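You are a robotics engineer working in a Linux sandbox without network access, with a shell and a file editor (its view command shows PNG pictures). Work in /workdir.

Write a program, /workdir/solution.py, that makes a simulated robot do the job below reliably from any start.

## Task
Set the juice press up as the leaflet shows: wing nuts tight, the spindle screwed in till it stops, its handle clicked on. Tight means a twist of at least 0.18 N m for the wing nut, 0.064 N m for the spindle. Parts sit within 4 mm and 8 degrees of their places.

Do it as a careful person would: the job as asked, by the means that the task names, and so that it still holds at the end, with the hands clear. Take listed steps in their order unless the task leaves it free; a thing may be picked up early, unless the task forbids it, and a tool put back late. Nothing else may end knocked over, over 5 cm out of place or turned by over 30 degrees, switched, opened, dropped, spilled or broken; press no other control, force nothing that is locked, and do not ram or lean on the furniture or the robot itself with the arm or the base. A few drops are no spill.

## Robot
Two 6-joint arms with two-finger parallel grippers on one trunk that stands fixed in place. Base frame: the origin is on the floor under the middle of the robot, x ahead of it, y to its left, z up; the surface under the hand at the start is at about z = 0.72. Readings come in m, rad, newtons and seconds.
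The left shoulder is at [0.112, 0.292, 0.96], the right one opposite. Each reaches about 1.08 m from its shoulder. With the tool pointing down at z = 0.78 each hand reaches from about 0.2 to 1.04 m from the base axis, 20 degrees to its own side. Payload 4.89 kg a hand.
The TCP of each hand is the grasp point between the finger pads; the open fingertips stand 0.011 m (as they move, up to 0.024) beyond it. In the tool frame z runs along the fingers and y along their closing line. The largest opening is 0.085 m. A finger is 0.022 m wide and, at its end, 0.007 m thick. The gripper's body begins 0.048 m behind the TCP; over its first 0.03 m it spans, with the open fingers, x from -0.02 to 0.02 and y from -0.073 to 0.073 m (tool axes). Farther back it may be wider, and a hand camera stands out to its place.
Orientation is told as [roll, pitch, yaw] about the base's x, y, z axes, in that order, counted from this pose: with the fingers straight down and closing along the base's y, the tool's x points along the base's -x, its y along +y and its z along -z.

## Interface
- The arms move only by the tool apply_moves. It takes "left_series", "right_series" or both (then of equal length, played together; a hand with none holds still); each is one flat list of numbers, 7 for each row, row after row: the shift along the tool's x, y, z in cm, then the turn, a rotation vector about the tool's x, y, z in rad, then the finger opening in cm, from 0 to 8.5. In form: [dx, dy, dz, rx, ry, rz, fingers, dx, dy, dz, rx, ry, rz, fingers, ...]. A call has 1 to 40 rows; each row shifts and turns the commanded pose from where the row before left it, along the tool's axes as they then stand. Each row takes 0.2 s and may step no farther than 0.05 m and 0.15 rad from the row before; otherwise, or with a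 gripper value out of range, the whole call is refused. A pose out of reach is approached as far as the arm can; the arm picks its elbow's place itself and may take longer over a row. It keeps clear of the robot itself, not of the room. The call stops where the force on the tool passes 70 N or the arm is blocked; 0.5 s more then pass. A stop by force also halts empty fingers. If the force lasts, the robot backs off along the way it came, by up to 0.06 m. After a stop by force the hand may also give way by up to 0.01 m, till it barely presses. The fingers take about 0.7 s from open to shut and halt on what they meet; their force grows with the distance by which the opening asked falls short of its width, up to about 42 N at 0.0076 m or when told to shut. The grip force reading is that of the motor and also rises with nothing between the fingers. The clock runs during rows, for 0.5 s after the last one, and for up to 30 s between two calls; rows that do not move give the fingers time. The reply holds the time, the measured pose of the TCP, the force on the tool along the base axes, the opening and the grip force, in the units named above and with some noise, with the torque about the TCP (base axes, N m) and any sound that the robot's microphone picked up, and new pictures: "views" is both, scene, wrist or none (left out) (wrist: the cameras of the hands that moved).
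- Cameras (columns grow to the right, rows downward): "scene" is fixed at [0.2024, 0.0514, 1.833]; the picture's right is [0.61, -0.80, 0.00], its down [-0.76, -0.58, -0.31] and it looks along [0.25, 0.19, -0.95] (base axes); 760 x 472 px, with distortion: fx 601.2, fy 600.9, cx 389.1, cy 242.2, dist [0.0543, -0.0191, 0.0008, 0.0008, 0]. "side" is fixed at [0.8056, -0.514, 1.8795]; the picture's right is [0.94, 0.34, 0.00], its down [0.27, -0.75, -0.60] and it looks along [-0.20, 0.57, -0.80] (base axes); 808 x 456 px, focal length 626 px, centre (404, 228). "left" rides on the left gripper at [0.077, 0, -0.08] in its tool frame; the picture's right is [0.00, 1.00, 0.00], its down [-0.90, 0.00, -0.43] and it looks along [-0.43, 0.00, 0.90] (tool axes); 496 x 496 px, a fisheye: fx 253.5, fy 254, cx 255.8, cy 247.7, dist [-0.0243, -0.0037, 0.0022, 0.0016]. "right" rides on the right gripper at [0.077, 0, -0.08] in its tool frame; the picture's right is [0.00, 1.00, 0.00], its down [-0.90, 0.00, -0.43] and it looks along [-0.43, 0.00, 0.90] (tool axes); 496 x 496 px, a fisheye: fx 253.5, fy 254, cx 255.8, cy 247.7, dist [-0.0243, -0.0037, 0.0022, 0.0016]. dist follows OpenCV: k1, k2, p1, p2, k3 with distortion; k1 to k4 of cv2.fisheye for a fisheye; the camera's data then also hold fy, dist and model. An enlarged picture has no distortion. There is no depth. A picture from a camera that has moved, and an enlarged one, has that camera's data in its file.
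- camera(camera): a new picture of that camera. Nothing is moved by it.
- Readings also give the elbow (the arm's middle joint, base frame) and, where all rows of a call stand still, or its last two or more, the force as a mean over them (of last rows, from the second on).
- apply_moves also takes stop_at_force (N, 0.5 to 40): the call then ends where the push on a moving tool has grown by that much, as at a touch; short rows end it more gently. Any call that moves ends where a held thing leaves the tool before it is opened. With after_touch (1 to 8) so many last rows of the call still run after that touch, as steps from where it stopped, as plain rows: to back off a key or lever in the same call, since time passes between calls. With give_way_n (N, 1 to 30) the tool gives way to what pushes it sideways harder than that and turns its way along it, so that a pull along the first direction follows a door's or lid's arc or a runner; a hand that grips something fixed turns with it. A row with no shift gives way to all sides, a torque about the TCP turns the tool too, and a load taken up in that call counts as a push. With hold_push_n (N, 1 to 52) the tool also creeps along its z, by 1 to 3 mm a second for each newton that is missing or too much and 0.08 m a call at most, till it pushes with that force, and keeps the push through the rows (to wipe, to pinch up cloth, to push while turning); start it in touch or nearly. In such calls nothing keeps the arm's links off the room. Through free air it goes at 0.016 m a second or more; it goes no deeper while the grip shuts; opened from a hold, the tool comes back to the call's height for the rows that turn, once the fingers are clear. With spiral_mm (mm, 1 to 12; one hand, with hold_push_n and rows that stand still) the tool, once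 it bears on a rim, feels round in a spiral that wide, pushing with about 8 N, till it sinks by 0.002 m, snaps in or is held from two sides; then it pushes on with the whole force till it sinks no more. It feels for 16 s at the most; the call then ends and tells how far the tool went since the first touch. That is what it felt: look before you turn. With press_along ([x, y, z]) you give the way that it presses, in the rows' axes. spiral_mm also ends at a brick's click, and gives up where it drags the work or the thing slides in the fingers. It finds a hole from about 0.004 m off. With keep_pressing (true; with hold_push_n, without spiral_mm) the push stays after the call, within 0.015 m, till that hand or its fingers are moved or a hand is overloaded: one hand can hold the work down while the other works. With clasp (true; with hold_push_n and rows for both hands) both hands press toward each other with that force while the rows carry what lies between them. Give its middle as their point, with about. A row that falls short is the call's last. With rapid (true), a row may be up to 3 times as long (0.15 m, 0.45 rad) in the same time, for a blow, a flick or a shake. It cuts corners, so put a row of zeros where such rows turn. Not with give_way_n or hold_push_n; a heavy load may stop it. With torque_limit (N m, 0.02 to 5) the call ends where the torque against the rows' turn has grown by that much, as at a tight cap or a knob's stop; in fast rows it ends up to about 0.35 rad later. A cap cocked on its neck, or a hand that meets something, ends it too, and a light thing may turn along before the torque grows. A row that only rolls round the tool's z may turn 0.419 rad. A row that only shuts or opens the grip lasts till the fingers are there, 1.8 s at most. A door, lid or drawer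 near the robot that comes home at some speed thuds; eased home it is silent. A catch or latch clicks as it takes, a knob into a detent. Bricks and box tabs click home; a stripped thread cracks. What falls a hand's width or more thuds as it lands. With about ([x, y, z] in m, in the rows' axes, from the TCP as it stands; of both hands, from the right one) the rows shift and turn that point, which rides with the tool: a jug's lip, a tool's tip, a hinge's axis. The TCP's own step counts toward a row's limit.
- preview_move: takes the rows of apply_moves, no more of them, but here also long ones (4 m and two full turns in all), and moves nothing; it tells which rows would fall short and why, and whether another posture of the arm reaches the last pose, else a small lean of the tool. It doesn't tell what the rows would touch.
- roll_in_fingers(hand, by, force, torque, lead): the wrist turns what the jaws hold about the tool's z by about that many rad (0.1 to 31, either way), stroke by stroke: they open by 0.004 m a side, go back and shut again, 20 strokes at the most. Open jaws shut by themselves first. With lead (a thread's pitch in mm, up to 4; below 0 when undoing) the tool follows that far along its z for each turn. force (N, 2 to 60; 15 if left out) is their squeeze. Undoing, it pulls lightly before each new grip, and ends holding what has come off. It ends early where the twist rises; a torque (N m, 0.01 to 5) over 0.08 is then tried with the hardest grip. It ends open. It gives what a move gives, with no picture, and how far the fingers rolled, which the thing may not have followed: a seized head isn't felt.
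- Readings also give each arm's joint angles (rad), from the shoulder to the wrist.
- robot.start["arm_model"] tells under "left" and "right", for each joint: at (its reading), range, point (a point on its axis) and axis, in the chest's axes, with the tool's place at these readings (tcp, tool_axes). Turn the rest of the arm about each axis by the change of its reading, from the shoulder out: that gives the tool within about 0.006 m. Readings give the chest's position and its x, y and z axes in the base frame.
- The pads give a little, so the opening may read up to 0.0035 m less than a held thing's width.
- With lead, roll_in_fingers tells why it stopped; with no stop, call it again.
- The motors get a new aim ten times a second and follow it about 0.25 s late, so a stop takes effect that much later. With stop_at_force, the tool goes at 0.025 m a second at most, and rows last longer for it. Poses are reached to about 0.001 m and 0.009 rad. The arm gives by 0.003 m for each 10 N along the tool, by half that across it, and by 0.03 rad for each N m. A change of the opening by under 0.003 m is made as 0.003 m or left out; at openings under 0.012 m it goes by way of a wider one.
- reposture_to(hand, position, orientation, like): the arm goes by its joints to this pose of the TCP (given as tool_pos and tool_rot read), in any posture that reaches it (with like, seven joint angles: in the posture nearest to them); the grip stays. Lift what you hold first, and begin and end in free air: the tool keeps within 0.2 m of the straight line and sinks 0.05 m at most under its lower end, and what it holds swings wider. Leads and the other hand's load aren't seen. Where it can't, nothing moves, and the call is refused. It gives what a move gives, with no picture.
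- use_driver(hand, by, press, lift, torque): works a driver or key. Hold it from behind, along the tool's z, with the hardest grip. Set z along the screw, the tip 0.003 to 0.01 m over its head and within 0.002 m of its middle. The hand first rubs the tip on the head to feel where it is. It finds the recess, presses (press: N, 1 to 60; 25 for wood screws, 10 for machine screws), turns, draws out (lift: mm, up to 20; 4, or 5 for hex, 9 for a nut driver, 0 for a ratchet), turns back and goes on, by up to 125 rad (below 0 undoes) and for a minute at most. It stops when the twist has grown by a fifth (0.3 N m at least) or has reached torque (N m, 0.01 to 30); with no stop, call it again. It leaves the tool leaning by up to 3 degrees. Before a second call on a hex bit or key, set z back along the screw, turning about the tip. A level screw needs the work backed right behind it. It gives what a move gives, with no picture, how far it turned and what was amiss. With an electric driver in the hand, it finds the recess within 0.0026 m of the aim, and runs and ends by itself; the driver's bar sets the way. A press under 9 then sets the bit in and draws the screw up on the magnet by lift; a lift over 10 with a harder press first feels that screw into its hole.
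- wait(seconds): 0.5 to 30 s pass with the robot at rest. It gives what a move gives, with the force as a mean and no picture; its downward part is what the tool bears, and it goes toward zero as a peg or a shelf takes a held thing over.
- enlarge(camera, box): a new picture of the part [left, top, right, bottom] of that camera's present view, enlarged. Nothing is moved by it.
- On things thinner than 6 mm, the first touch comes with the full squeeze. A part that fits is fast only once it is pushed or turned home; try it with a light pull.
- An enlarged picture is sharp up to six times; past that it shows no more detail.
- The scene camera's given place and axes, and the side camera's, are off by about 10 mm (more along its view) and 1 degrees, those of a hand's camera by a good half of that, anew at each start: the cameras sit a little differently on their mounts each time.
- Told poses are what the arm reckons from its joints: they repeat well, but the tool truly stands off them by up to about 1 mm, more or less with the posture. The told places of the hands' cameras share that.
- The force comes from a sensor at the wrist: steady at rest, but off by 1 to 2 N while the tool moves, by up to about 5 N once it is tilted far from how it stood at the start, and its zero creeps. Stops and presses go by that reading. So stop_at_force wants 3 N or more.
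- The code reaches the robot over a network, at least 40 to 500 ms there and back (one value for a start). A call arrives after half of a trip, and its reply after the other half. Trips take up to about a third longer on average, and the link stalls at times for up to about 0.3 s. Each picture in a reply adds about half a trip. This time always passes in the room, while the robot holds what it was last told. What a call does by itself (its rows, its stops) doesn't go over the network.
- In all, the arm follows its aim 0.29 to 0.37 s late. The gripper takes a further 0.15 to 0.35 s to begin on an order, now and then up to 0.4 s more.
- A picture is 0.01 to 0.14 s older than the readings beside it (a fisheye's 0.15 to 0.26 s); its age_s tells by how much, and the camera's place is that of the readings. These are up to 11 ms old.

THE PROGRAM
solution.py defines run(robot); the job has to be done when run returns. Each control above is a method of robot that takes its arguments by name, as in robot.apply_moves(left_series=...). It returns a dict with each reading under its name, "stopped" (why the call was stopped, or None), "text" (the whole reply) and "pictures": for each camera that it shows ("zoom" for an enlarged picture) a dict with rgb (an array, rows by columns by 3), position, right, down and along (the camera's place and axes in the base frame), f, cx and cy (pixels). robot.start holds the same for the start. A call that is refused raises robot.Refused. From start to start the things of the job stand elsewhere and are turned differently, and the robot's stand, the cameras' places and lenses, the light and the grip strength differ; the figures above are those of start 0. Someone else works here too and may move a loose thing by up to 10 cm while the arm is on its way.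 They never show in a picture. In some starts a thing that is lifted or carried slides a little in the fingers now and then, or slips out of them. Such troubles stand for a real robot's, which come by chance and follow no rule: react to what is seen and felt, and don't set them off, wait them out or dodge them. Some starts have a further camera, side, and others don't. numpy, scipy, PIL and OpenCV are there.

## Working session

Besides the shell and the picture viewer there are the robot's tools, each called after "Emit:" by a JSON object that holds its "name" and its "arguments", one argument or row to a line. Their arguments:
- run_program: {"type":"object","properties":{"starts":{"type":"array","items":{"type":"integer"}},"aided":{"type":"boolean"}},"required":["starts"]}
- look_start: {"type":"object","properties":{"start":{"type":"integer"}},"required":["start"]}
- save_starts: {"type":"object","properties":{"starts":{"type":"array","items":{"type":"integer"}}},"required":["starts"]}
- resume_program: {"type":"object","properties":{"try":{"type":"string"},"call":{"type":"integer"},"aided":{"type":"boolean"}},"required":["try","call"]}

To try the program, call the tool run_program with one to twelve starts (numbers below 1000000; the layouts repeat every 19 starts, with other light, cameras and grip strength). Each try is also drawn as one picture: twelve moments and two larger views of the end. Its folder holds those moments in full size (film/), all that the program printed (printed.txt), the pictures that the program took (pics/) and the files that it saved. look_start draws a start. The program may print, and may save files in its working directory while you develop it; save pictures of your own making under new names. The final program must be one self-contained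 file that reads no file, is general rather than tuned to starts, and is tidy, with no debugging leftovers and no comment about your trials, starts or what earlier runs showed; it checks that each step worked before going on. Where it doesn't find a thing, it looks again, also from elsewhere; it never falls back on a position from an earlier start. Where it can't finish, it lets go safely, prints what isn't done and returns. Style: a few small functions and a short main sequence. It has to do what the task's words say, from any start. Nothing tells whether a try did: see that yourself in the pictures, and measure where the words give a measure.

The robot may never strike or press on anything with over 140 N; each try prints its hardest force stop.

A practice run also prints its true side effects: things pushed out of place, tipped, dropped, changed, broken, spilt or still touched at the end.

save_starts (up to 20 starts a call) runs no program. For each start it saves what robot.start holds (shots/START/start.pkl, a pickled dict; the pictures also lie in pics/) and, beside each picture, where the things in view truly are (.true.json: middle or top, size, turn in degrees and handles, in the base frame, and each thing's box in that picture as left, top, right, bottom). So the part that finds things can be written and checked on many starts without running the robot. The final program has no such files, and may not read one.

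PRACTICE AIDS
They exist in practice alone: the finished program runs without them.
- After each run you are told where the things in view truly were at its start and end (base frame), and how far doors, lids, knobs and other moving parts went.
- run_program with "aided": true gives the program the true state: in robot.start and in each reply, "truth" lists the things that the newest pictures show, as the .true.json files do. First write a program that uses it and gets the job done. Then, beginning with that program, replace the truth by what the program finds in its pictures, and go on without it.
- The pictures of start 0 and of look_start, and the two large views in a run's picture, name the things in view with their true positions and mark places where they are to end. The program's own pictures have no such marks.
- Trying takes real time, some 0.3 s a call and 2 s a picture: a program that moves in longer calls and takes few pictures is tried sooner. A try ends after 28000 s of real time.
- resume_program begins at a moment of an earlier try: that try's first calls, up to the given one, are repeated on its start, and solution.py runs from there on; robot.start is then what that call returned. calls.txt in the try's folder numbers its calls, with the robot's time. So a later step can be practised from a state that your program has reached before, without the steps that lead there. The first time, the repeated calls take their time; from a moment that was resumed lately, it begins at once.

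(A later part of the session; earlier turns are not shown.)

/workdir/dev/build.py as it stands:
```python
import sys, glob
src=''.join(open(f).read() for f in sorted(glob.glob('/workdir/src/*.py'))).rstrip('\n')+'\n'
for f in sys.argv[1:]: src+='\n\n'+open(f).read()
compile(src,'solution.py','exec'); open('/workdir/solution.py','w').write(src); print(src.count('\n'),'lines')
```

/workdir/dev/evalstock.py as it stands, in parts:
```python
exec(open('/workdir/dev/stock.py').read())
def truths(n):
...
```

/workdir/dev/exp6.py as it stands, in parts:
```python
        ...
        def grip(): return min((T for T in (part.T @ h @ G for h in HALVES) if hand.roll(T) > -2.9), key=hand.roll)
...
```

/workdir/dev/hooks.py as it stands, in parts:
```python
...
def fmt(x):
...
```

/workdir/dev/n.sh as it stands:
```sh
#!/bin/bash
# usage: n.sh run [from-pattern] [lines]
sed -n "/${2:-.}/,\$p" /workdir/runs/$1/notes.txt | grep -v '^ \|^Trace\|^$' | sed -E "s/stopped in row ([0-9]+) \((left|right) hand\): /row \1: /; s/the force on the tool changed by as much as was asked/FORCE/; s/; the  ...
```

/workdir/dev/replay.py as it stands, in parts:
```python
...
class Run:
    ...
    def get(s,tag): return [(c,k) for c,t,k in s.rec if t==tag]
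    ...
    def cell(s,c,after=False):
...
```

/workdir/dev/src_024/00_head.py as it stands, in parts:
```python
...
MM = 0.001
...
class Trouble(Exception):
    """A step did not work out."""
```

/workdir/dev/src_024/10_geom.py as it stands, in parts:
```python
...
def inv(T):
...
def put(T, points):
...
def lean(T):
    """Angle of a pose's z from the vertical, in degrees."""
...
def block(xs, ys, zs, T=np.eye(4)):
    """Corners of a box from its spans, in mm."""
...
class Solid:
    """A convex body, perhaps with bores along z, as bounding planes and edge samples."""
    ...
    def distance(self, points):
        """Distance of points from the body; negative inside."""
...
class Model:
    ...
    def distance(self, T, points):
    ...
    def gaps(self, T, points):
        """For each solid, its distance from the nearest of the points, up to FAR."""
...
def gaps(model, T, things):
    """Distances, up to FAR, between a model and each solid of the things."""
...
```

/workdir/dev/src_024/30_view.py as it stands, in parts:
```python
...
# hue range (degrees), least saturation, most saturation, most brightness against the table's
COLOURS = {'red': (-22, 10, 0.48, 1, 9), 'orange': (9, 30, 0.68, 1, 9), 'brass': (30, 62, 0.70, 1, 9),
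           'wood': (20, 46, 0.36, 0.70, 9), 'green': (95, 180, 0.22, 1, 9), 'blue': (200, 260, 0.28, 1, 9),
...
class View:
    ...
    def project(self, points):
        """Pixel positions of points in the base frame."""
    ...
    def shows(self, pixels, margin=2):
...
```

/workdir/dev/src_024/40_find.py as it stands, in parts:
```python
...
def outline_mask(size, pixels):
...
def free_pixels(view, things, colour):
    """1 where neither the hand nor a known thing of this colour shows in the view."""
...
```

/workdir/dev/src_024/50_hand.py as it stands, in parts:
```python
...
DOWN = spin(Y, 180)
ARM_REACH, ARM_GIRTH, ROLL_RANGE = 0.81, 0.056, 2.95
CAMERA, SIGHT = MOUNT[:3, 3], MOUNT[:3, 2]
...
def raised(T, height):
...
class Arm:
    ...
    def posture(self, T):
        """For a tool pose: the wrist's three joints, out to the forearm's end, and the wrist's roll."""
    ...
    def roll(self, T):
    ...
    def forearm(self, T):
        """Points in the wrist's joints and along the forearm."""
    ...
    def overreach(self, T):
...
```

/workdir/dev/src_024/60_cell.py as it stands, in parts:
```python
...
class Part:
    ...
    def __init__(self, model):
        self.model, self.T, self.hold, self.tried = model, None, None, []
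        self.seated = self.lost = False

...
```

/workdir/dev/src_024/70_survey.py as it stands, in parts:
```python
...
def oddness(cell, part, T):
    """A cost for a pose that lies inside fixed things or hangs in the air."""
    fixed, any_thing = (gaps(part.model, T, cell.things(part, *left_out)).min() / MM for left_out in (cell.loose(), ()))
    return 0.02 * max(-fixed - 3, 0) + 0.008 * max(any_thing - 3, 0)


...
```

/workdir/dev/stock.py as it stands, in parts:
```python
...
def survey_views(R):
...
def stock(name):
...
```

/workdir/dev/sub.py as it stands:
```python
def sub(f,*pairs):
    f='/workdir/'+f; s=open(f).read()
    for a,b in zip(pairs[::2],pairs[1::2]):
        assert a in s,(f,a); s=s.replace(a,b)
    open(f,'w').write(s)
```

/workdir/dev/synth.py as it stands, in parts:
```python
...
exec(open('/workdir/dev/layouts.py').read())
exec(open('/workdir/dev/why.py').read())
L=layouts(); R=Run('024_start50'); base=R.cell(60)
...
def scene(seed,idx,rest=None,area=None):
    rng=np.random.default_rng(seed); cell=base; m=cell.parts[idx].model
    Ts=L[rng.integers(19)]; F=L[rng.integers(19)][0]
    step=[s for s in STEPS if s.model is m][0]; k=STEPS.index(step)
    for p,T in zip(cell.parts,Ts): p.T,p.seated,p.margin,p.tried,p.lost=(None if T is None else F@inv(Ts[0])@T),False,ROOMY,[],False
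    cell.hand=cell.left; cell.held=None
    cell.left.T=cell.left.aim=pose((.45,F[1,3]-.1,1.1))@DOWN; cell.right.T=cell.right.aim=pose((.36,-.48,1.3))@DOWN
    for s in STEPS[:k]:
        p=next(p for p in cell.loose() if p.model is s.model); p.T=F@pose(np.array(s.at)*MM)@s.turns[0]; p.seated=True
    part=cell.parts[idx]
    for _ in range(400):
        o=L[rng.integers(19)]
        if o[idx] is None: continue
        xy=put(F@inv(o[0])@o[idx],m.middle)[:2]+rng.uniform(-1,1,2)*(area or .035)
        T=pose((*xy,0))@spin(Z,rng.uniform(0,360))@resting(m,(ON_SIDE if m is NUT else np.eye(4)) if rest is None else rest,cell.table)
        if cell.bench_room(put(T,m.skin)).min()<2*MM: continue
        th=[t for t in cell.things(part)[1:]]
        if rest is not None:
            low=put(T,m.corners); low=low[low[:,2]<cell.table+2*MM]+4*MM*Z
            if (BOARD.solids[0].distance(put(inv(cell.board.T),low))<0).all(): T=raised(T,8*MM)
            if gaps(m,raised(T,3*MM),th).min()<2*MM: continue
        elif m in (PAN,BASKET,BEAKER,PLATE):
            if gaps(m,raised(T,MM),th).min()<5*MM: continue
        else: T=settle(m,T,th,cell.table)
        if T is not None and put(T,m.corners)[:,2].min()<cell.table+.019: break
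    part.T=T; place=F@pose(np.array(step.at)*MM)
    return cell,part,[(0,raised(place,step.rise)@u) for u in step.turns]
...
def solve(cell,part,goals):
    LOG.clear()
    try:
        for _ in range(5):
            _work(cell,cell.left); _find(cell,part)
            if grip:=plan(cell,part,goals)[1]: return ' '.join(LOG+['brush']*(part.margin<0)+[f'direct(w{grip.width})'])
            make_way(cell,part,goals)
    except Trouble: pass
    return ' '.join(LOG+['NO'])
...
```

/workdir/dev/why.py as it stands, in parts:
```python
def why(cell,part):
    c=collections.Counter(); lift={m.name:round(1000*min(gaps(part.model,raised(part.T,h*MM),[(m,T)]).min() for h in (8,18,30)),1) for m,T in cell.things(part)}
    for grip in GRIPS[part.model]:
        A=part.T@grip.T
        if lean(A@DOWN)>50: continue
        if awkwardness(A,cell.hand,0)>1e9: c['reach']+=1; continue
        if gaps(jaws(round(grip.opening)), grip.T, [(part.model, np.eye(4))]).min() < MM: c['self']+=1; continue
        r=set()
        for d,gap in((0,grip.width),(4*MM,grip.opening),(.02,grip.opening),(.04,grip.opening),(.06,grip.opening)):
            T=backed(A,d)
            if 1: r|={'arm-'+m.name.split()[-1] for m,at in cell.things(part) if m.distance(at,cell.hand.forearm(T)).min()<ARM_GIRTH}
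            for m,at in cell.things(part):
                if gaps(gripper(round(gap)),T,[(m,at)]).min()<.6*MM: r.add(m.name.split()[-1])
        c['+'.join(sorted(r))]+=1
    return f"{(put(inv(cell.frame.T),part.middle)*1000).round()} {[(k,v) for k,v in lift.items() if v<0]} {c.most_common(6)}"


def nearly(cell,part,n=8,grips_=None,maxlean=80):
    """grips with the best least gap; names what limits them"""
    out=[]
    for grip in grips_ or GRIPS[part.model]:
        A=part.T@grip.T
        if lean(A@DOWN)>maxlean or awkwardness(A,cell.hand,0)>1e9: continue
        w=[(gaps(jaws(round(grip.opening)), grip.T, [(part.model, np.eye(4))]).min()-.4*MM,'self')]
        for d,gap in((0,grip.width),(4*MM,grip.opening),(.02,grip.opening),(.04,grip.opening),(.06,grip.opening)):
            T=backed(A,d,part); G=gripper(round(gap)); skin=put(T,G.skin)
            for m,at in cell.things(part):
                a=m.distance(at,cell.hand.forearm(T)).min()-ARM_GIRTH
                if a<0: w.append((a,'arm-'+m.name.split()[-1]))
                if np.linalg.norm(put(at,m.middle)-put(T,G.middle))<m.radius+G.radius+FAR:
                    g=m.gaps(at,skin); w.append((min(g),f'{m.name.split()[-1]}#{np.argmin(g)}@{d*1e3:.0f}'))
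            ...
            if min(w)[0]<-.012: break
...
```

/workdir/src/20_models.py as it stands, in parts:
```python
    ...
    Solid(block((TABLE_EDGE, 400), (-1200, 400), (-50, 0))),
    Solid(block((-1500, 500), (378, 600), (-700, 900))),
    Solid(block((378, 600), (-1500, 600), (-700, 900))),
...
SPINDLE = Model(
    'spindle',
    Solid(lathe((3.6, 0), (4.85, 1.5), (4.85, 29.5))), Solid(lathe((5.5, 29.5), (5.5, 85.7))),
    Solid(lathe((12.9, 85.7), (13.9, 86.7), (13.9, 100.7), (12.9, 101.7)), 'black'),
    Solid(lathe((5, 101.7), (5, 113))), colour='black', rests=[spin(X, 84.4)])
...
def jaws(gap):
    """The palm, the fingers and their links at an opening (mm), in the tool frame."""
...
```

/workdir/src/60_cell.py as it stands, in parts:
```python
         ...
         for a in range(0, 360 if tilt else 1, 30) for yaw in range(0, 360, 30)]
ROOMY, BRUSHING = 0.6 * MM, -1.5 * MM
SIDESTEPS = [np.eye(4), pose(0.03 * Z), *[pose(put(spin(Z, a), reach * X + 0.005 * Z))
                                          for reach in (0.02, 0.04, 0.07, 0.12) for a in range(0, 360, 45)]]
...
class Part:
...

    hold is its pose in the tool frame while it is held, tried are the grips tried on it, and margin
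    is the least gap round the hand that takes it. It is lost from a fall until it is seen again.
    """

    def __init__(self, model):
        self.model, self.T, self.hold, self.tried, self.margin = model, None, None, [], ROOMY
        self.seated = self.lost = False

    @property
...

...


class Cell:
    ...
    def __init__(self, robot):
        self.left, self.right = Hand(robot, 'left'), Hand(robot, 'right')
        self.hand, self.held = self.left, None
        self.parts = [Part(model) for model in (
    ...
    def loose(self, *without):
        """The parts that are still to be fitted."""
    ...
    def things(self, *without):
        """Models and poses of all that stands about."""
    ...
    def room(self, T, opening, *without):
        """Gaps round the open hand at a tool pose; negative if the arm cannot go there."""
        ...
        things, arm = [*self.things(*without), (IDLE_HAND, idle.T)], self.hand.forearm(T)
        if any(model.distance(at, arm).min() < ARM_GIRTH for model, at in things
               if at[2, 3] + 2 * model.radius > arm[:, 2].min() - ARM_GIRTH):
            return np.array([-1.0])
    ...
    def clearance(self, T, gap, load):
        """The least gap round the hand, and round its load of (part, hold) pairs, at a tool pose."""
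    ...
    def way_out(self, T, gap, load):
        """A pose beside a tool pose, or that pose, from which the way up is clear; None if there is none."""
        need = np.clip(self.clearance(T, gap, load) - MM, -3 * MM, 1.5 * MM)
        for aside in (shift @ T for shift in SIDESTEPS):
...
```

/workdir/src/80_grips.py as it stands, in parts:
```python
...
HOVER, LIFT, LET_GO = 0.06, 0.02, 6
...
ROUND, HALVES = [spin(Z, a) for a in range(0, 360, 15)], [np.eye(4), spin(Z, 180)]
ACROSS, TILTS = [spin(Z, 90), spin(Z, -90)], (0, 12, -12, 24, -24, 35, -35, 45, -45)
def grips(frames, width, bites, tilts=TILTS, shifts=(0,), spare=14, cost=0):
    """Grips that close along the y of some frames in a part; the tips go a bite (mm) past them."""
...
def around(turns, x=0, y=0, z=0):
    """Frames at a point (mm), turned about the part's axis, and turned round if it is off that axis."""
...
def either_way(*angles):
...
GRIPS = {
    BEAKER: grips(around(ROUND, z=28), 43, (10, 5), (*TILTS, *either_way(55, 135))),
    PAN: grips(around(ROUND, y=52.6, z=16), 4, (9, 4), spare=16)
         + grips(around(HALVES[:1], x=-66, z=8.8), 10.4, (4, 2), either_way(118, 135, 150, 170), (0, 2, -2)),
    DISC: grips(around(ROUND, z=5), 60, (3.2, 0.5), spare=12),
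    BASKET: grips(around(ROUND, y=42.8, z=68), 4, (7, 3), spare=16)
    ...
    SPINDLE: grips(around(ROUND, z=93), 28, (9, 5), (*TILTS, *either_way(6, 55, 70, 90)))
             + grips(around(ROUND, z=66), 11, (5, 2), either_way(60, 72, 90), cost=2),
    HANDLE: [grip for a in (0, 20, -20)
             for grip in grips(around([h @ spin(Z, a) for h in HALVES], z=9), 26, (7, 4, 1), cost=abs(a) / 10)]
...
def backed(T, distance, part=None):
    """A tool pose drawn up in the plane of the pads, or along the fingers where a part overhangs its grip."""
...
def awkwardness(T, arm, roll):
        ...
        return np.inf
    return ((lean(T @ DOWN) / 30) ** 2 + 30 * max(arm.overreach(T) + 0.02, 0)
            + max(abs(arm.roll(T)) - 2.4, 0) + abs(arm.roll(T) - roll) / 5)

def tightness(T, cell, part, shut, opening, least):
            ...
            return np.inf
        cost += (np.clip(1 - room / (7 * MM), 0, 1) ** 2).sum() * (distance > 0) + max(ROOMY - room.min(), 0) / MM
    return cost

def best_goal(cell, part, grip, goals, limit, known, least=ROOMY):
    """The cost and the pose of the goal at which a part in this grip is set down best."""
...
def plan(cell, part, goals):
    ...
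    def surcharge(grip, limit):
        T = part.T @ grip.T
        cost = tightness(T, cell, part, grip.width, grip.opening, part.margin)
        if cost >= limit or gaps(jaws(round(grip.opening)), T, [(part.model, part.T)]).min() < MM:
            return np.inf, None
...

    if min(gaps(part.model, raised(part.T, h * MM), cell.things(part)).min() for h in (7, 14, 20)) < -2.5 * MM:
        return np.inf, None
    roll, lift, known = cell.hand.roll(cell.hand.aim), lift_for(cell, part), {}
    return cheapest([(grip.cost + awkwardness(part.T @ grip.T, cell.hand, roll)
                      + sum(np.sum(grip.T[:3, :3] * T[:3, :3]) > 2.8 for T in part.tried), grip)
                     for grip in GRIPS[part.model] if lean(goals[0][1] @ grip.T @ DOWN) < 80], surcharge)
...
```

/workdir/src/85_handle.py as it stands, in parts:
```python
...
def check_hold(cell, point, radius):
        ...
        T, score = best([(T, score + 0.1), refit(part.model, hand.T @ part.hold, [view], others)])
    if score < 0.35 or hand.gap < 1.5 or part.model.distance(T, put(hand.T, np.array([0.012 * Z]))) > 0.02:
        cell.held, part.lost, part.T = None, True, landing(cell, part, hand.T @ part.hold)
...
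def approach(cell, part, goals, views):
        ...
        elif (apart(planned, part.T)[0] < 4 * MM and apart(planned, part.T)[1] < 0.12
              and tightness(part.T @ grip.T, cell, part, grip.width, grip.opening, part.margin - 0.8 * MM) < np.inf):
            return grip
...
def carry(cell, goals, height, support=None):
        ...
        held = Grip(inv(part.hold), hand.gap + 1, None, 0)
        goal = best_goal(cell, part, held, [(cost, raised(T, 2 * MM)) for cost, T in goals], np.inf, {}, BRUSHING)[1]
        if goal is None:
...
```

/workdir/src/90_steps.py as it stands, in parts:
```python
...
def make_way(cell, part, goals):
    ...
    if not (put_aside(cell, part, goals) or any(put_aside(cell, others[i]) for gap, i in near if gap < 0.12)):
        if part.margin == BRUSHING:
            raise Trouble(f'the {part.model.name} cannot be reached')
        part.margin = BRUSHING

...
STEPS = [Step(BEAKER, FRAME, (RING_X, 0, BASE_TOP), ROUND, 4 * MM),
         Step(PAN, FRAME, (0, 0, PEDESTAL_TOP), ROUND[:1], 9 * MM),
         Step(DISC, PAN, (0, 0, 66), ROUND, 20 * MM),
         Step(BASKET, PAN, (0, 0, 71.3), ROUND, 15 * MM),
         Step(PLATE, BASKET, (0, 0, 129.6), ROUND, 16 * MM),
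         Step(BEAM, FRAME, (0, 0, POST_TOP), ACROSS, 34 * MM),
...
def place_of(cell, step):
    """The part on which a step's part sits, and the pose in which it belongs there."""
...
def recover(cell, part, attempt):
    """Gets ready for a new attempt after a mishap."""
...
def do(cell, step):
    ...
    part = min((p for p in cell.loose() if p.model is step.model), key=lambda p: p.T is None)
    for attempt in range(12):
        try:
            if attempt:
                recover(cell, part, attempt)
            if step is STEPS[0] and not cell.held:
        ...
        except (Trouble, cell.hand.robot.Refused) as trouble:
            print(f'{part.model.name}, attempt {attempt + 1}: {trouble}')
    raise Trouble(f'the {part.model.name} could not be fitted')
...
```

```bash
cd /workdir; export OMP_NUM_THREADS=1 OPENBLAS_NUM_THREADS=1; cp -r src dev/src_025; cat > /tmp/e.py <<'EOF'
exec(open('/workdir/dev/sub.py').read())
sub('src/20_models.py', "Solid(block((-1500, 500), (378, 600), (-700, 900))),", "Solid(block((-1500, 500), (383, 600), (-700, 900))),")
sub('src/50_hand.py', "ARM_REACH, ARM_GIRTH, ROLL_RANGE = 0.81, 0.056, 2.95", "ARM_REACH, ROLL_RANGE = 0.81, 2.95")
sub('src/60_cell.py', "ROOMY, BRUSHING = 0.6 * MM, -1.5 * MM\n",
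"""# The least gap round the hand, the least from the forearm's axis, and the most spare opening (mm).
Margins = collections.namedtuple('Margins', 'hand arm spare')
ROOMY, TIGHT = Margins(0.6 * MM, 56 * MM, 85), Margins(-1.5 * MM, 47 * MM, 6)
""",
"""    hold is its pose in the tool frame while it is held, tried are the grips tried on it, and margin
    is the least gap round the hand that takes it. It is lost from a fall until it is seen again.
""", """    hold is its pose in the tool frame while it is held, and tried are the grips tried on it.
    It is lost from a fall until it is seen again.
""",
"self.model, self.T, self.hold, self.tried, self.margin = model, None, None, [], ROOMY", "self.model, self.T, self.hold, self.tried = model, None, None, []",
"self.hand, self.held = self.left, None", "self.hand, self.held, self.margins = self.left, None, ROOMY",
"""        if any(model.distance(at, arm).min() < ARM_GIRTH for model, at in things
               if at[2, 3] + 2 * model.radius > arm[:, 2].min() - ARM_GIRTH):""",
"""        if any(model.distance(at, arm).min() < self.margins.arm for model, at in things
               if at[2, 3] + 2 * model.radius > arm[:, 2].min() - self.margins.arm):""",
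"need = np.clip(self.clearance(T, gap, load) - MM, -3 * MM, 1.5 * MM)", "need = np.clip(self.clearance(T, gap, load) - MM, -5 * MM, 1.5 * MM)")
sub('src/70_survey.py',
"""    fixed, any_thing = (gaps(part.model, T, cell.things(part, *left_out)).min() / MM for left_out in (cell.loose(), ()))
    return 0.02 * max(-fixed - 3, 0) + 0.008 * max(any_thing - 3, 0)""",
"""    sunk = max(-gaps(part.model, T, cell.things(part, *cell.loose())[1:]).min(),
               cell.table - put(T, part.model.corners)[:, 2].min())
    aloft = gaps(part.model, T, cell.things(part)).min()
    return 0.02 * max(sunk / MM - 3, 0) + 0.008 * max(aloft / MM - 3, 0)""")
sub('src/80_grips.py',
"BEAKER: grips(around(ROUND, z=28), 43, (10, 5), (*TILTS, *either_way(55, 135))),", "BEAKER: grips(around(ROUND, z=28), 43, (10, 5), (*TILTS, *either_way(55, 70, 90, 110, 135))),",
"""    return ((lean(T @ DOWN) / 30) ** 2 + 30 * max(arm.overreach(T) + 0.02, 0)
            + max(""", """    cramped = 0.31 - arm.posture(T)[0][0, 0]
    return ((lean(T @ DOWN) / 30) ** 2 + 30 * max(arm.overreach(T) + 0.02, 0) + 60 * max(cramped, 0)
            + max(""",
"max(ROOMY - room.min(), 0) / MM", "max(ROOMY.hand - room.min(), 0) / MM",
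"known, least=ROOMY):", "known, least=ROOMY.hand):",
"grip.opening, part.margin)\n        if cost >= limit or gaps(jaws(round(grip.opening)), T, [(part.model, part.T)]).min() < MM:",
"grip.opening, cell.margins.hand)\n        if cost >= limit or gaps(jaws(round(grip.opening)), T, [(part.model, part.T)]).min() < MM:",
"""    if min(gaps(part.model, raised(part.T, h * MM), cell.things(part)).min() for h in (7, 14, 20)) < -2.5 * MM:
        return np.inf, None""",
"""    lying, *rising = (gaps(part.model, raised(part.T, h * MM), cell.things(part)) for h in (0, 7, 14, 20))
    if min(gap.min() for gap in rising) < min(lying.min(), 0) - 2.5 * MM:
        return np.inf, None""",
"""                      + sum(np.sum(grip.T[:3, :3] * T[:3, :3]) > 2.8 for T in part.tried), grip)""",
"""                      + 2 * sum(np.sum(grip.T[:3, :3] * T[:3, :3]) > 2.8 for T in part.tried),
                      grip._replace(opening=min(grip.opening, grip.width + cell.margins.spare)))""")
sub('src/85_handle.py', "score < 0.35 or hand.gap < 1.5 or", "score < 0.35 or hand.gap < hand.opening + 1.5 or",
"part.margin - 0.8 * MM", "cell.margins.hand - 0.8 * MM", "np.inf, {}, BRUSHING)", "np.inf, {}, TIGHT.hand)")
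sub('src/90_steps.py', """        if part.margin == BRUSHING:
            raise Trouble(f'the {part.model.name} cannot be reached')
        part.margin = BRUSHING""", """        if cell.margins is TIGHT:
            raise Trouble(f'the {part.model.name} cannot be reached')
        cell.margins = TIGHT""",
"""    for attempt in range(12):
        try:
            if attempt:
                recover(cell, part, attempt)""", """    cell.margins, troubles = ROOMY, collections.Counter()
    while troubles.total() < 12 and max(troubles.values(), default=0) < 5:
        try:
            if troubles:
                recover(cell, part, troubles.total())""",
"""            print(f'{part.model.name}, attempt {attempt + 1}: {trouble}')""",
"""            troubles[str(trouble)] += 1
            print(f'{part.model.name}, attempt {troubles.total()}: {trouble}')""")
sub('dev/synth.py', "p.T,p.seated,p.margin,p.tried,p.lost=(None if T is None else F@inv(Ts[0])@T),False,ROOMY,[],False", "p.T,p.seated,p.tried,p.lost=(None if T is None else F@inv(Ts[0])@T),False,[],False",
"cell.hand=cell.left; cell.held=None\n", "cell.hand=cell.left; cell.held=None; cell.margins=ROOMY\n", "(part.margin<0)", "(cell.margins is TIGHT)")
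sub('dev/why.py', "cell.hand.forearm(T)).min()<ARM_GIRTH", "cell.hand.forearm(T)).min()<cell.margins.arm", "cell.hand.forearm(T)).min()-ARM_GIRTH", "cell.hand.forearm(T)).min()-cell.margins.arm")
EOF
python /tmp/e.py; python --version; python dev/build.py; python dev/lint.py | grep "undefined\|unused"; cat dev/drops.py | head -40; ls runs | tr '\n' ' ' | cut -c1-1500
```

```text
Python 3.13.15
1725 lines
unused rim in lathe
unused .0 in genexpr
unused .0 in genexpr
unused .0 in genexpr
unused side in wing
unused ys in easel
unused inner in pad
unused outer in pad
unused .0 in genexpr
unused .0 in genexpr
unused others in fit
unused reach in fit
unused at in fit
unused .0 in genexpr
unused colour in free_pixels
unused .0 in genexpr
unused known in matches
unused T in matches
unused .0 in genexpr
unused .0 in genexpr
unused first in leg
unused last in leg
unused .0 in genexpr
unused without in loose
unused without in things
unused .0 in genexpr
unused .0 in genexpr
unused .0 in genexpr
unused .0 in genexpr
unused .0 in genexpr
unused .0 in genexpr
unused eye in hidden
unused points in hidden
unused .0 in genexpr
unused .0 in genexpr
unused cell in scan
unused .0 in genexpr
unused .0 in genexpr
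unused under in steadied
unused .0 in genexpr
unused .0 in genexpr
unused .0 in genexpr
unused .0 in genexpr
unused width in grips
unused bites in grips
unused tilts in grips
unused shifts in grips
unused spare in grips
unused cost in grips
unused x in around
unused y in around
unused z in around
unused .0 in genexpr
unused roll in plan
unused .0 in genexpr
unused .0 in genexpr
unused .0 in genexpr
unused .0 in genexpr
unused place in click_on
unused .0 in genexpr
unused .0 in genexpr
unused goals in shift
unused .0 in genexpr
unused .0 in genexpr
unused .0 in genexpr
unused .0 in genexpr
unused .0 in genexpr
unused .0 in genexpr
unused .0 in genexpr
unused .0 in genexpr
unused globals ['STUD_TOP', 'pad', 'run']
exec(open('/workdir/dev/replay.py').read())
def samples(names=None, runs='023'):
    for d in sorted(glob.glob(f'/workdir/runs/{runs}_*')):
        R=Run(d.split('/')[-1])
        for c,k in R.get('drop'):
            c0,c1,c2=k['calls']; t=k['truth']
            cell=R.cell(c1); part=cell.parts[k['part']]
            if t is None or t['centre'][2]<.7 or names and part.model.name.split()[-1] not in names: continue
            part.T=None
            yield d.split('start')[-1], R, cell, part, k['last'], t, [R.view(x) for x in R.looks if c0<x<=c1], [R.view(x) for x in R.looks if c1<x<=c2]
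def crop(v,p,r,size=200,text=''):
    c=v.project(np.array(p)); w=r*v.data['f']/np.linalg.norm(v.eye-p); s=size/2/w
    im=cv2.warpAffine(v.rgb,np.array([[s,0,size/2-s*c[0]],[0,s,size/2-s*c[1]]]),(size,size),flags=cv2.INTER_LINEAR)
    cv2.putText(im,text,(3,14),0,.45,(255,255,0),1,cv2.LINE_AA); return im
002_start6 003_start0 004_start9 005_start0 005_start1 005_start2 006_start7 007_start0 007_start1 007_start10 007_start11 007_start12 007_start13 007_start2 007_start3 007_start4 007_start5 007_start6 007_start8 008_start0 008_start1 008_start7 008_start9 009_start0 009_start4 009_start9 010_start0 011_start0 012_start0 013_start0 014_start0 015_start0 016_start0 017_start0 017_start1 017_start12 017_start3 017_start7 017_start9 018_start0 018_start12 018_start3 018_start9 019_start21 019_start22 019_start23 019_start24 019_start25 019_start27 019_start29 019_start30 020_start0 020_start1 020_start21 020_start22 020_start23 020_start24 020_start25 020_start30 021_start19 021_start20 021_start24 021_start25 021_start26 021_start28 021_start31 021_start32 021_start33 021_start34 021_start35 021_start36 022_start37 022_start38 022_start39 022_start40 022_start41 022_start42 022_start43 022_start44 022_start45 022_start46 022_start47 022_start48 023_start0 023_start1 023_start12 023_start2 023_start24 023_start25 023_start27 023_start29 023_start3 023_start4 023_start7 023_start9 024_start49 024_start50 024_start51 024_start52 024_start53 024_start54 024_start55 024_start56 024_start57 024_start58 024_start59 024_start60 025_start56 025_start61 025_start62 025_start63 025_start64 025_start65 025_start66 025_start67 025_start68 025_start69 
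```

```bash
cd /workdir; export OMP_NUM_THREADS=1 OPENBLAS_NUM_THREADS=1; cat > /tmp/c.py <<'EOF'
exec(open('/workdir/dev/stock.py').read())
for name in ['024_start49','024_start51','024_start53','024_start55','024_start57','024_start59','025_start62','025_start66','025_start67','025_start69']:
    R=Run(name); cal,views=survey_views(R); c=R.get('survey')[0][0]; cell=R.cell(c,True); o=[]
    for idx in (6,1,5):
        p=cell.parts[idx]; px=[]
        for v in views:
            pts=put(p.T,p.model.corners)
            if not v.shows(v.project(p.middle),30): continue
            m=outline_mask(v.size,v.project(put(p.T,p.model.solids[0].corners)))&(free_pixels(v,[],None)>0)
            m=cv2.erode(m.astype(np.uint8),np.ones((3,3)))>0
            rgb=cv2.GaussianBlur(v.rgb.astype(np.float32),(0,0),.8)/v.lens.table; h=cv2.cvtColor(rgb,cv2.COLOR_RGB2HSV)[m]
            px.append(h[(h[:,0]>5)&(h[:,0]<50)&(h[:,1]>.3)])
        px=np.vstack(px); o.append(f"{p.model.name[:6]} h{np.percentile(px[:,0],[3,50,97]).round().astype(int)} s{np.percentile(px[:,1],[3,20,50,97]).round(2)}")
    print(name[-2:],*o)
EOF
python /tmp/c.py
```

```text
49 beaker h[11 20 23] s[0.38 0.59 0.75 0.99] parts  h[30 34 37] s[0.35 0.38 0.42 0.53] pressi h[31 34 36] s[0.38 0.45 0.48 0.55]
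51 beaker h[14 21 24] s[0.4  0.62 0.78 0.98] parts  h[29 34 37] s[0.34 0.39 0.42 0.6 ] pressi h[32 34 36] s[0.37 0.44 0.47 0.54]
53 beaker h[15 22 24] s[0.45 0.68 0.78 0.96] parts  h[30 34 38] s[0.33 0.38 0.43 0.62] pressi h[31 33 35] s[0.36 0.4  0.43 0.52]
55 beaker h[13 21 24] s[0.42 0.63 0.79 0.99] parts  h[30 33 37] s[0.33 0.39 0.43 0.62] pressi h[32 34 38] s[0.39 0.46 0.49 0.56]
57 beaker h[13 20 24] s[0.39 0.62 0.77 0.97] parts  h[28 32 36] s[0.32 0.37 0.4  0.5 ] pressi h[30 32 35] s[0.37 0.44 0.47 0.53]
59 beaker h[15 21 24] s[0.41 0.61 0.75 0.96] parts  h[29 34 37] s[0.35 0.39 0.43 0.59] pressi h[32 33 36] s[0.38 0.45 0.47 0.54]
62 beaker h[14 21 24] s[0.51 0.66 0.76 0.95] parts  h[29 35 37] s[0.34 0.39 0.42 0.57] pressi h[32 34 37] s[0.37 0.45 0.47 0.55]
66 beaker h[ 9 19 23] s[0.41 0.61 0.85 0.99] parts  h[29 32 36] s[0.37 0.43 0.46 0.67] pressi h[30 32 34] s[0.43 0.49 0.52 0.6 ]
67 beaker h[13 19 24] s[0.4  0.63 0.69 0.93] parts  h[30 33 36] s[0.33 0.38 0.41 0.56] pressi h[32 34 36] s[0.36 0.43 0.45 0.52]
69 beaker h[12 20 24] s[0.41 0.61 0.78 0.98] parts  h[29 33 37] s[0.36 0.39 0.42 0.57] pressi h[32 34 36] s[0.38 0.44 0.46 0.53]
```

```bash
cd /workdir; export OMP_NUM_THREADS=1 OPENBLAS_NUM_THREADS=1; python dev/evaldrops.py beaker 2>&1 | tail -8; sed -i "s/'orange': (9, 30, 0.68, 1, 9)/'orange': (9, 27, 0.48, 1, 9)/" src/30_view.py; python dev/build.py; python dev/evaldrops.py beaker 2>&1 | tail -8; python dev/evalstock.py 024_start49 024_start53 024_start57 025_start66 025_start67
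```

```text
beaker 0.63/0.66 0.56/0.59 0.61/0.56 0.53/0.51 0.54/0.58 0.58/0.68 0.60/0.61 0.67/0.73 0.71/0.78 0.70/0.76
{'ok': 10} cpu 74
1725 lines
beaker 0.81/0.77 0.75/0.80 0.66/0.58 0.68/0.75 0.68/0.70 0.76/0.80 0.65/0.71 0.78/0.81 0.84/0.84 0.82/0.83
{'ok': 10} cpu 86
024_start49 cpu 34
024_start53 cpu 34
024_start57 cpu 30
025_start66 cpu 28
025_start67 cpu 29
```

```bash
cd /workdir; export OMP_NUM_THREADS=1 OPENBLAS_NUM_THREADS=1; for s in 56 61 62 63 64 65 66 67 68 69; do echo "$s: $(grep -c 'do DONE' runs/025_start$s/notes.txt) $(grep -m1 -h 'cannot be reached\|cannot be picked' runs/025_start$s/notes.txt | cut -c1-100)"; done
cat > /tmp/c.py <<'EOF'
import sys; sys.argv=sys.argv[:1]
exec(open('/workdir/dev/synth.py').read())
for name,c,idx in [('025_start65',None,9),('025_start66',66,6),('025_start67',640,8),('025_start68',None,8),('025_start69',None,6)]:
    R=Run(name)
    if c is None:
        c=[int(l[1:].split()[0]) for l in open(R.d+'/notes.txt') if 'put_aside False' in l][0]
    cell=R.cell(c,True); part=cell.parts[idx]; step=[s for s in STEPS if s.model is part.model][0]
    goals=[(0,raised(place_of(cell,step)[1],step.rise)@u) for u in step.turns]; t=time.time()
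    print(name,c,R.fmt(part.T),solve(cell,part,goals),round(time.time()-t),flush=True)
EOF
python /tmp/c.py
```

```text
56: 12 
61: 12 
62: 12 
63: 1 
64: 0 
65: 11 
66: 0 [147 284s]   fit_on TROUBLE the beaker cannot be reached
67: 10 [615 1611s]   fit_on TROUBLE the spindle cannot be reached
68: 10 [631 1673s]   fit_on TROUBLE the spindle cannot be reached
69: 0 
025_start65 697 <4.2,-106.8,2.9 l50.9 y-3> r:handle>0(w9.5 21/30) direct(w26) 22
025_start66 66 <-99.5,53.1,32.3 l87.8 y-46> l:beaker>0(w43 19/70) direct(w43) 11
025_start67 640 <-1.3,-240.6,13.5 l84.3 y123> l:spindle>84(w11 22/16) brush direct(w28) 37
025_start68 627 <1.2,290.1,5.8 l84.2 y142> NO 1Traceback (most recent call last):
  File "/tmp/c.py", line 6, in <module>
    c=[int(l[1:].split()[0]) for l in open(R.d+'/notes.txt') if 'put_aside False' in l][0]
      ~~~~~~~~~~~~~~~~~~~~~~~~~~~~~~~~~~~~~~~~~~~~~~~~~~~~~~~~~~~~~~~~~~~~~~~~~~~~~~~~~^^^
IndexError: list index out of range
```

```bash
cd /workdir; export OMP_NUM_THREADS=1 OPENBLAS_NUM_THREADS=1; cat > /tmp/c.py <<'EOF'
import sys; sys.argv=sys.argv[:1]
exec(open('/workdir/dev/synth.py').read())
R=Run('025_start68'); cell=R.cell(627,True); part=cell.parts[8]; print(R.F[:3,3], put(inv(R.F),put(part.T,np.array([[0,0,0],[0,0,.113]]))))
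cell.margins=TIGHT
print(*nearly(cell,part),sep='\n')
print([ (h,gaps(part.model, raised(part.T, h * MM), cell.things(part)).min()*1e3) for h in (0,7,14,20)])
EOF
python /tmp/c.py; W=150 dev/n.sh 025_start69 . 14;  W=150 dev/n.sh 025_start64 . 14
```

```text
[0.68 0.21 0.72] [[0.   0.29 0.01]
 [0.07 0.38 0.02]]
w11 c2.5 lean41/90 arm-bench:-12.4 bench#0@0:1.4 self:6.6
w11 c2.5 lean41/90 arm-bench:-12.4 bench#0@0:1.4 self:6.6
w11 c2.0 lean41/90 arm-bench:-13.6 bench#0@0:-0.9 self:6.8
w11 c2.0 lean41/90 arm-bench:-13.6 bench#0@0:-0.9 self:6.8
w11 c2.0 lean56/90 arm-bench:-15.2 bench#0@0:-3.4 self:6.6
w11 c2.0 lean56/90 arm-bench:-15.2 bench#0@0:-3.4 self:6.6
w11 c2.5 lean56/90 arm-bench:-16.0 bench#0@0:-1.7 self:6.6
w11 c2.5 lean56/90 arm-bench:-16.0 bench#0@0:-1.7 self:6.6
[(0, np.float64(0.6477155955697533)), (7, np.float64(0.9524153154502057)), (14, np.float64(0.9524153151468928)), (20, np.float64(0.9524153148869896))]
[4 7s]  will drop basket beaker spindle handle
[22 40s]  calibrate left [0.675,0.312,0.72] 0.474 [2.735,6.036,9.908]
[22 40s]  take_stock <-7.7,-240.2,-0.5 l0.0 y-0> cpu 42s
[22 40s] survey missing [] cpu 44s
[26 77s]   find beaker <-158.6,274.4,0.2 l0.0 y1> 0.589
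[29 82s]   approach Grip(w43 c0.0 tilt12) <-158.6,274.5,0.0 l0.0 y0> 0.574 lean 12
[34 93s]   close_on gap 42.8 F [0.5,0.1,1.2] off [-0.1,-0.4,-0.2]
[36 96s]   hold <-157.5,274.7,19.4 l0.4 y0> moved [-0.1,-0.1,0.2] [0.3,-0.1,-0.2] 0.446 gap 42.8 F [0.5,0.7,-0.6]
[37 100s]      ! {} None [heard: thud] F [0.2,0.5,-0.1] M [-0.07,0.03,-0.03]
[37 100s]    DROPPED beaker <-100.7,39.1,100.9 l0.4 y-26> 9 14 thud
[38 102s]    carry TROUBLE the arm did not arrive: dropped on purpose
[131 654s]     search TROUBLE the beaker was not found
[217 1217s]     search TROUBLE the beaker was not found
[235 1293s]  take_stock <-7.6,-240.3,-0.4 l0.0 y-0> cpu 42s
[4 6s]  will drop cross beam pressing plate beaker spindle handle
[22 35s]  calibrate left [0.676,0.211,0.72] 0.571 [-1.452,1.502,-4.227]
[22 35s]  take_stock <-7.6,-240.5,-0.2 l0.0 y-0> cpu 39s
[22 35s] survey missing [] cpu 41s
[26 72s]   find beaker <-236.8,284.3,-0.0 l0.0 y-2> 0.579
[29 77s]   approach Grip(w43 c0.0 tilt24) <-236.8,284.3,0.1 l0.0 y-2> 0.591 lean 24
[34 87s]   close_on gap 43.2 F [-0.8,0.4,1.5] off [-0.1,0.3,0.5]
[36 90s]   hold <-237.0,284.9,19.6 l1.0 y-2> moved [-0.7,0.1,0.3] [-0.3,1.0,0.2] 0.451 gap 43.2 F [-0.2,-0.3,-0.6]
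[37 94s]      ! {} None [heard: thud] F [-0.9,0.4,0.2] M [-0.06,-0.09,-0.02]
[37 94s]    DROPPED beaker <-184.0,172.2,101.2 l8.9 y-43> 8 20 thud
[38 95s]    carry TROUBLE the arm did not arrive: dropped on purpose
[40 98s]  hold <-169.7,164.5,129.8 l41.2 y-31> moved [-5.9,-6.3,17.9] [24.5,22.7,-12.9] 0.397 gap 32.8 F [-0.7,0.5,0.0]
[42 104s]    carry TROUBLE the beaker is not in the hand
[129 571s]    search beaker <-243.1,304.2,26.2 l92.3 y24> cpu 46s
```

```bash
cd /workdir; export OMP_NUM_THREADS=1 OPENBLAS_NUM_THREADS=1; W=150 dev/n.sh 025_start64 "search beaker" 22; cat > /tmp/e.py <<'EOF'
exec(open('/workdir/dev/sub.py').read())
sub('src/80_grips.py', "+ grips(around(ROUND, z=66), 11, (5, 2), either_way(60, 72, 90), cost=2),", "+ grips(around(ROUND, z=66), 11, (5, 2), either_way(60, 72, 90), cost=2)\n             + grips(around(ROUND, z=40), 11, (4, 2), either_way(60, 72, 90), cost=4),")
EOF
python /tmp/e.py; python dev/build.py; cat > /tmp/c.py <<'EOF'
import sys; sys.argv=sys.argv[:1]
exec(open('/workdir/dev/synth.py').read())
for name,c,idx in [('025_start68',627,8),('025_start64',129,6)]:
    R=Run(name)
    cell=R.cell(c,True); part=cell.parts[idx]; step=[s for s in STEPS if s.model is part.model][0]
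    goals=[(0,raised(place_of(cell,step)[1],step.rise)@u) for u in step.turns]; t=time.time()
    print(name,c,R.fmt(part.T),solve(cell,part,goals),round(time.time()-t),flush=True)
EOF
python /tmp/c.py
```

```text
[129 571s]    search beaker <-243.1,304.2,26.2 l92.3 y24> cpu 46s
[129 571s]   find beaker <-243.1,304.2,26.2 l92.3 y24> 0.459 cpu 47s
[129 571s]   approach None <-243.1,304.2,26.2 l92.3 y24> 0.459 lean 13
[129 571s]   put_aside False beaker <-243.1,304.2,26.2 l92.3 y24>
[133 585s]    find basket <-154.9,171.3,0.4 l0.0 y-1> 0.575
[136 593s]    approach Grip(w4 c0.0 tilt0) <-154.9,171.4,0.6 l0.0 y-1> 0.684 lean 0
[141 603s]    close_on gap 4.4 F [-0.4,0.2,0.8] off [-0.1,0.6,-0.1]
[143 606s]    hold <-154.5,174.9,17.3 l1.9 y-0> moved [-1.6,1.7,3.3] [-1.7,-0.9,-0.9] 0.587 gap 4.4 F [-0.4,0.1,-3.8]
[145 608s]     hold <-230.0,159.8,20.3 l0.4 y-30> moved [0.1,0.2,0.2] [-0.0,0.1,-0.2] 0.557 gap 4.4 F [0.1,0.7,-3.2]
[145 608s]    carry <-230.0,160.0,1.0 l0.0 y-30> 0.557 lean 2
[147 613s]    lower <-230.1,160.5,0.2 l0.1 y-30> gap 4.4 F [0.0,0.2,-3.1]
[149 618s]    release gap 12.1 F [-0.7,0.0,0.3]
[149 618s]   put_aside True basket <-230.1,160.5,0.2 l0.1 y-30> cpu 9s
[230 770s]     search TROUBLE the beaker was not found
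[304 906s]     search TROUBLE the beaker was not found
[322 939s]  take_stock <-7.6,-240.5,-0.4 l0.0 y0> cpu 38s
[398 1108s]     search TROUBLE the beaker was not found
[468 1242s]     search TROUBLE the beaker was not found
[538 1373s]     search TROUBLE the beaker was not found
[608 1510s]     search TROUBLE the beaker was not found
[626 1544s]  take_stock <-7.7,-240.4,-0.4 l0.0 y-0> cpu 39s
[690 1694s]     search TROUBLE the beaker was not found
1726 lines
025_start68 627 <1.2,290.1,5.8 l84.2 y142> NO 1
025_start64 129 <-243.1,304.2,26.2 l92.3 y24> l:beaker>87(w43 22/17) direct(w43) 27
```

```bash
cd /workdir; export OMP_NUM_THREADS=1 OPENBLAS_NUM_THREADS=1; cat > /tmp/c.py <<'EOF'
import sys; sys.argv=sys.argv[:1]
exec(open('/workdir/dev/synth.py').read())
R=Run('025_start68'); cell=R.cell(627,True); part=cell.parts[8]
cell.margins=TIGHT
print(*nearly(cell,part,5),sep='\n')
for gr in GRIPS[SPINDLE]:
    A=part.T@gr.T
    if lean(A@DOWN)<50 and gr.cost==4: print(round(lean(A@DOWN)), round(cell.left.overreach(A)*1e3), round(cell.left.overreach(backed(A,HOVER))*1e3), round(cell.left.roll(A),2), (put(inv(R.F),cell.left.forearm(A))[:,1].max()*1e3).round(), end=' | ')
EOF
python /tmp/c.py
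```

```text
w11 c4.5 lean41/90 bench#0@4:-2.5 bench#0@0:-1.2 self:6.6
w11 c4.5 lean41/90 bench#0@4:-2.5 bench#0@0:-1.2 self:6.6
w11 c4.0 lean41/90 bench#0@4:-4.0 bench#0@0:-2.7 self:6.7
w11 c4.0 lean41/90 bench#0@4:-4.0 bench#0@0:-2.7 self:6.7
w11 c2.5 lean41/90 arm-bench:-12.4 bench#0@0:1.4 self:6.6
50 -321 -334 -3.08 535.0 | 50 -388 -413 2.83 482.0 | 40 -248 -257 -3.11 551.0 | 36 -306 -317 3.02 515.0 | 35 -376 -395 2.78 462.0 | 30 -224 -228 2.97 528.0 | 23 -278 -282 2.86 492.0 | 20 -347 -356 2.71 439.0 | 25 -190 -186 2.78 504.0 | 13 -239 -235 2.71 467.0 | 7 -306 -303 2.62 411.0 | 26 -150 -136 2.59 481.0 | 16 -194 -179 2.55 440.0 | 12 -257 -242 2.52 383.0 | 34 -105 -81 2.41 458.0 | 28 -144 -118 2.39 415.0 | 26 -203 -177 2.39 355.0 | 45 -58 -25 2.21 440.0 | 41 -91 -56 2.2 394.0 | 41 -148 -111 2.22 331.0 | 50 -321 -334 0.06 535.0 | 50 -388 -413 -0.31 482.0 | 40 -248 -257 0.03 551.0 | 36 -306 -317 -0.12 515.0 | 35 -376 -395 -0.36 462.0 | 30 -224 -228 -0.17 528.0 | 23 -278 -282 -0.28 492.0 | 20 -347 -356 -0.43 439.0 | 25 -190 -186 -0.36 504.0 | 13 -239 -235 -0.43 467.0 | 7 -306 -303 -0.52 411.0 | 26 -150 -136 -0.55 481.0 | 16 -194 -179 -0.59 440.0 | 12 -257 -242 -0.62 383.0 | 34 -105 -81 -0.74 458.0 | 28 -144 -118 -0.75 415.0 | 26 -203 -177 -0.75 355.0 | 45 -58 -25 -0.93 440.0 | 41 -91 -56 -0.94 394.0 | 41 -148 -111 -0.92 331.0 | 
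```

```bash
cd /workdir; export OMP_NUM_THREADS=1 OPENBLAS_NUM_THREADS=1; sed -i 's/grips(around(ROUND, z=40), 11, (4, 2),/grips(around(ROUND, z=40), 11, (3, 0.5),/' src/80_grips.py; sed -i "s/^CHANCE = .*/CHANCE = {'beaker': .45, 'pan': .3, 'drain disc': .4, 'basket': .4, 'pressing plate': .3, 'cross beam': .4, 'washer': .25, 'wing nut': .1, 'spindle': .5, 'handle': .5}/" dev/drop.py; python dev/build.py dev/hooks.py dev/full.py dev/drop.py; python dev/lint.py | grep undefined
```

```text
1858 lines
```

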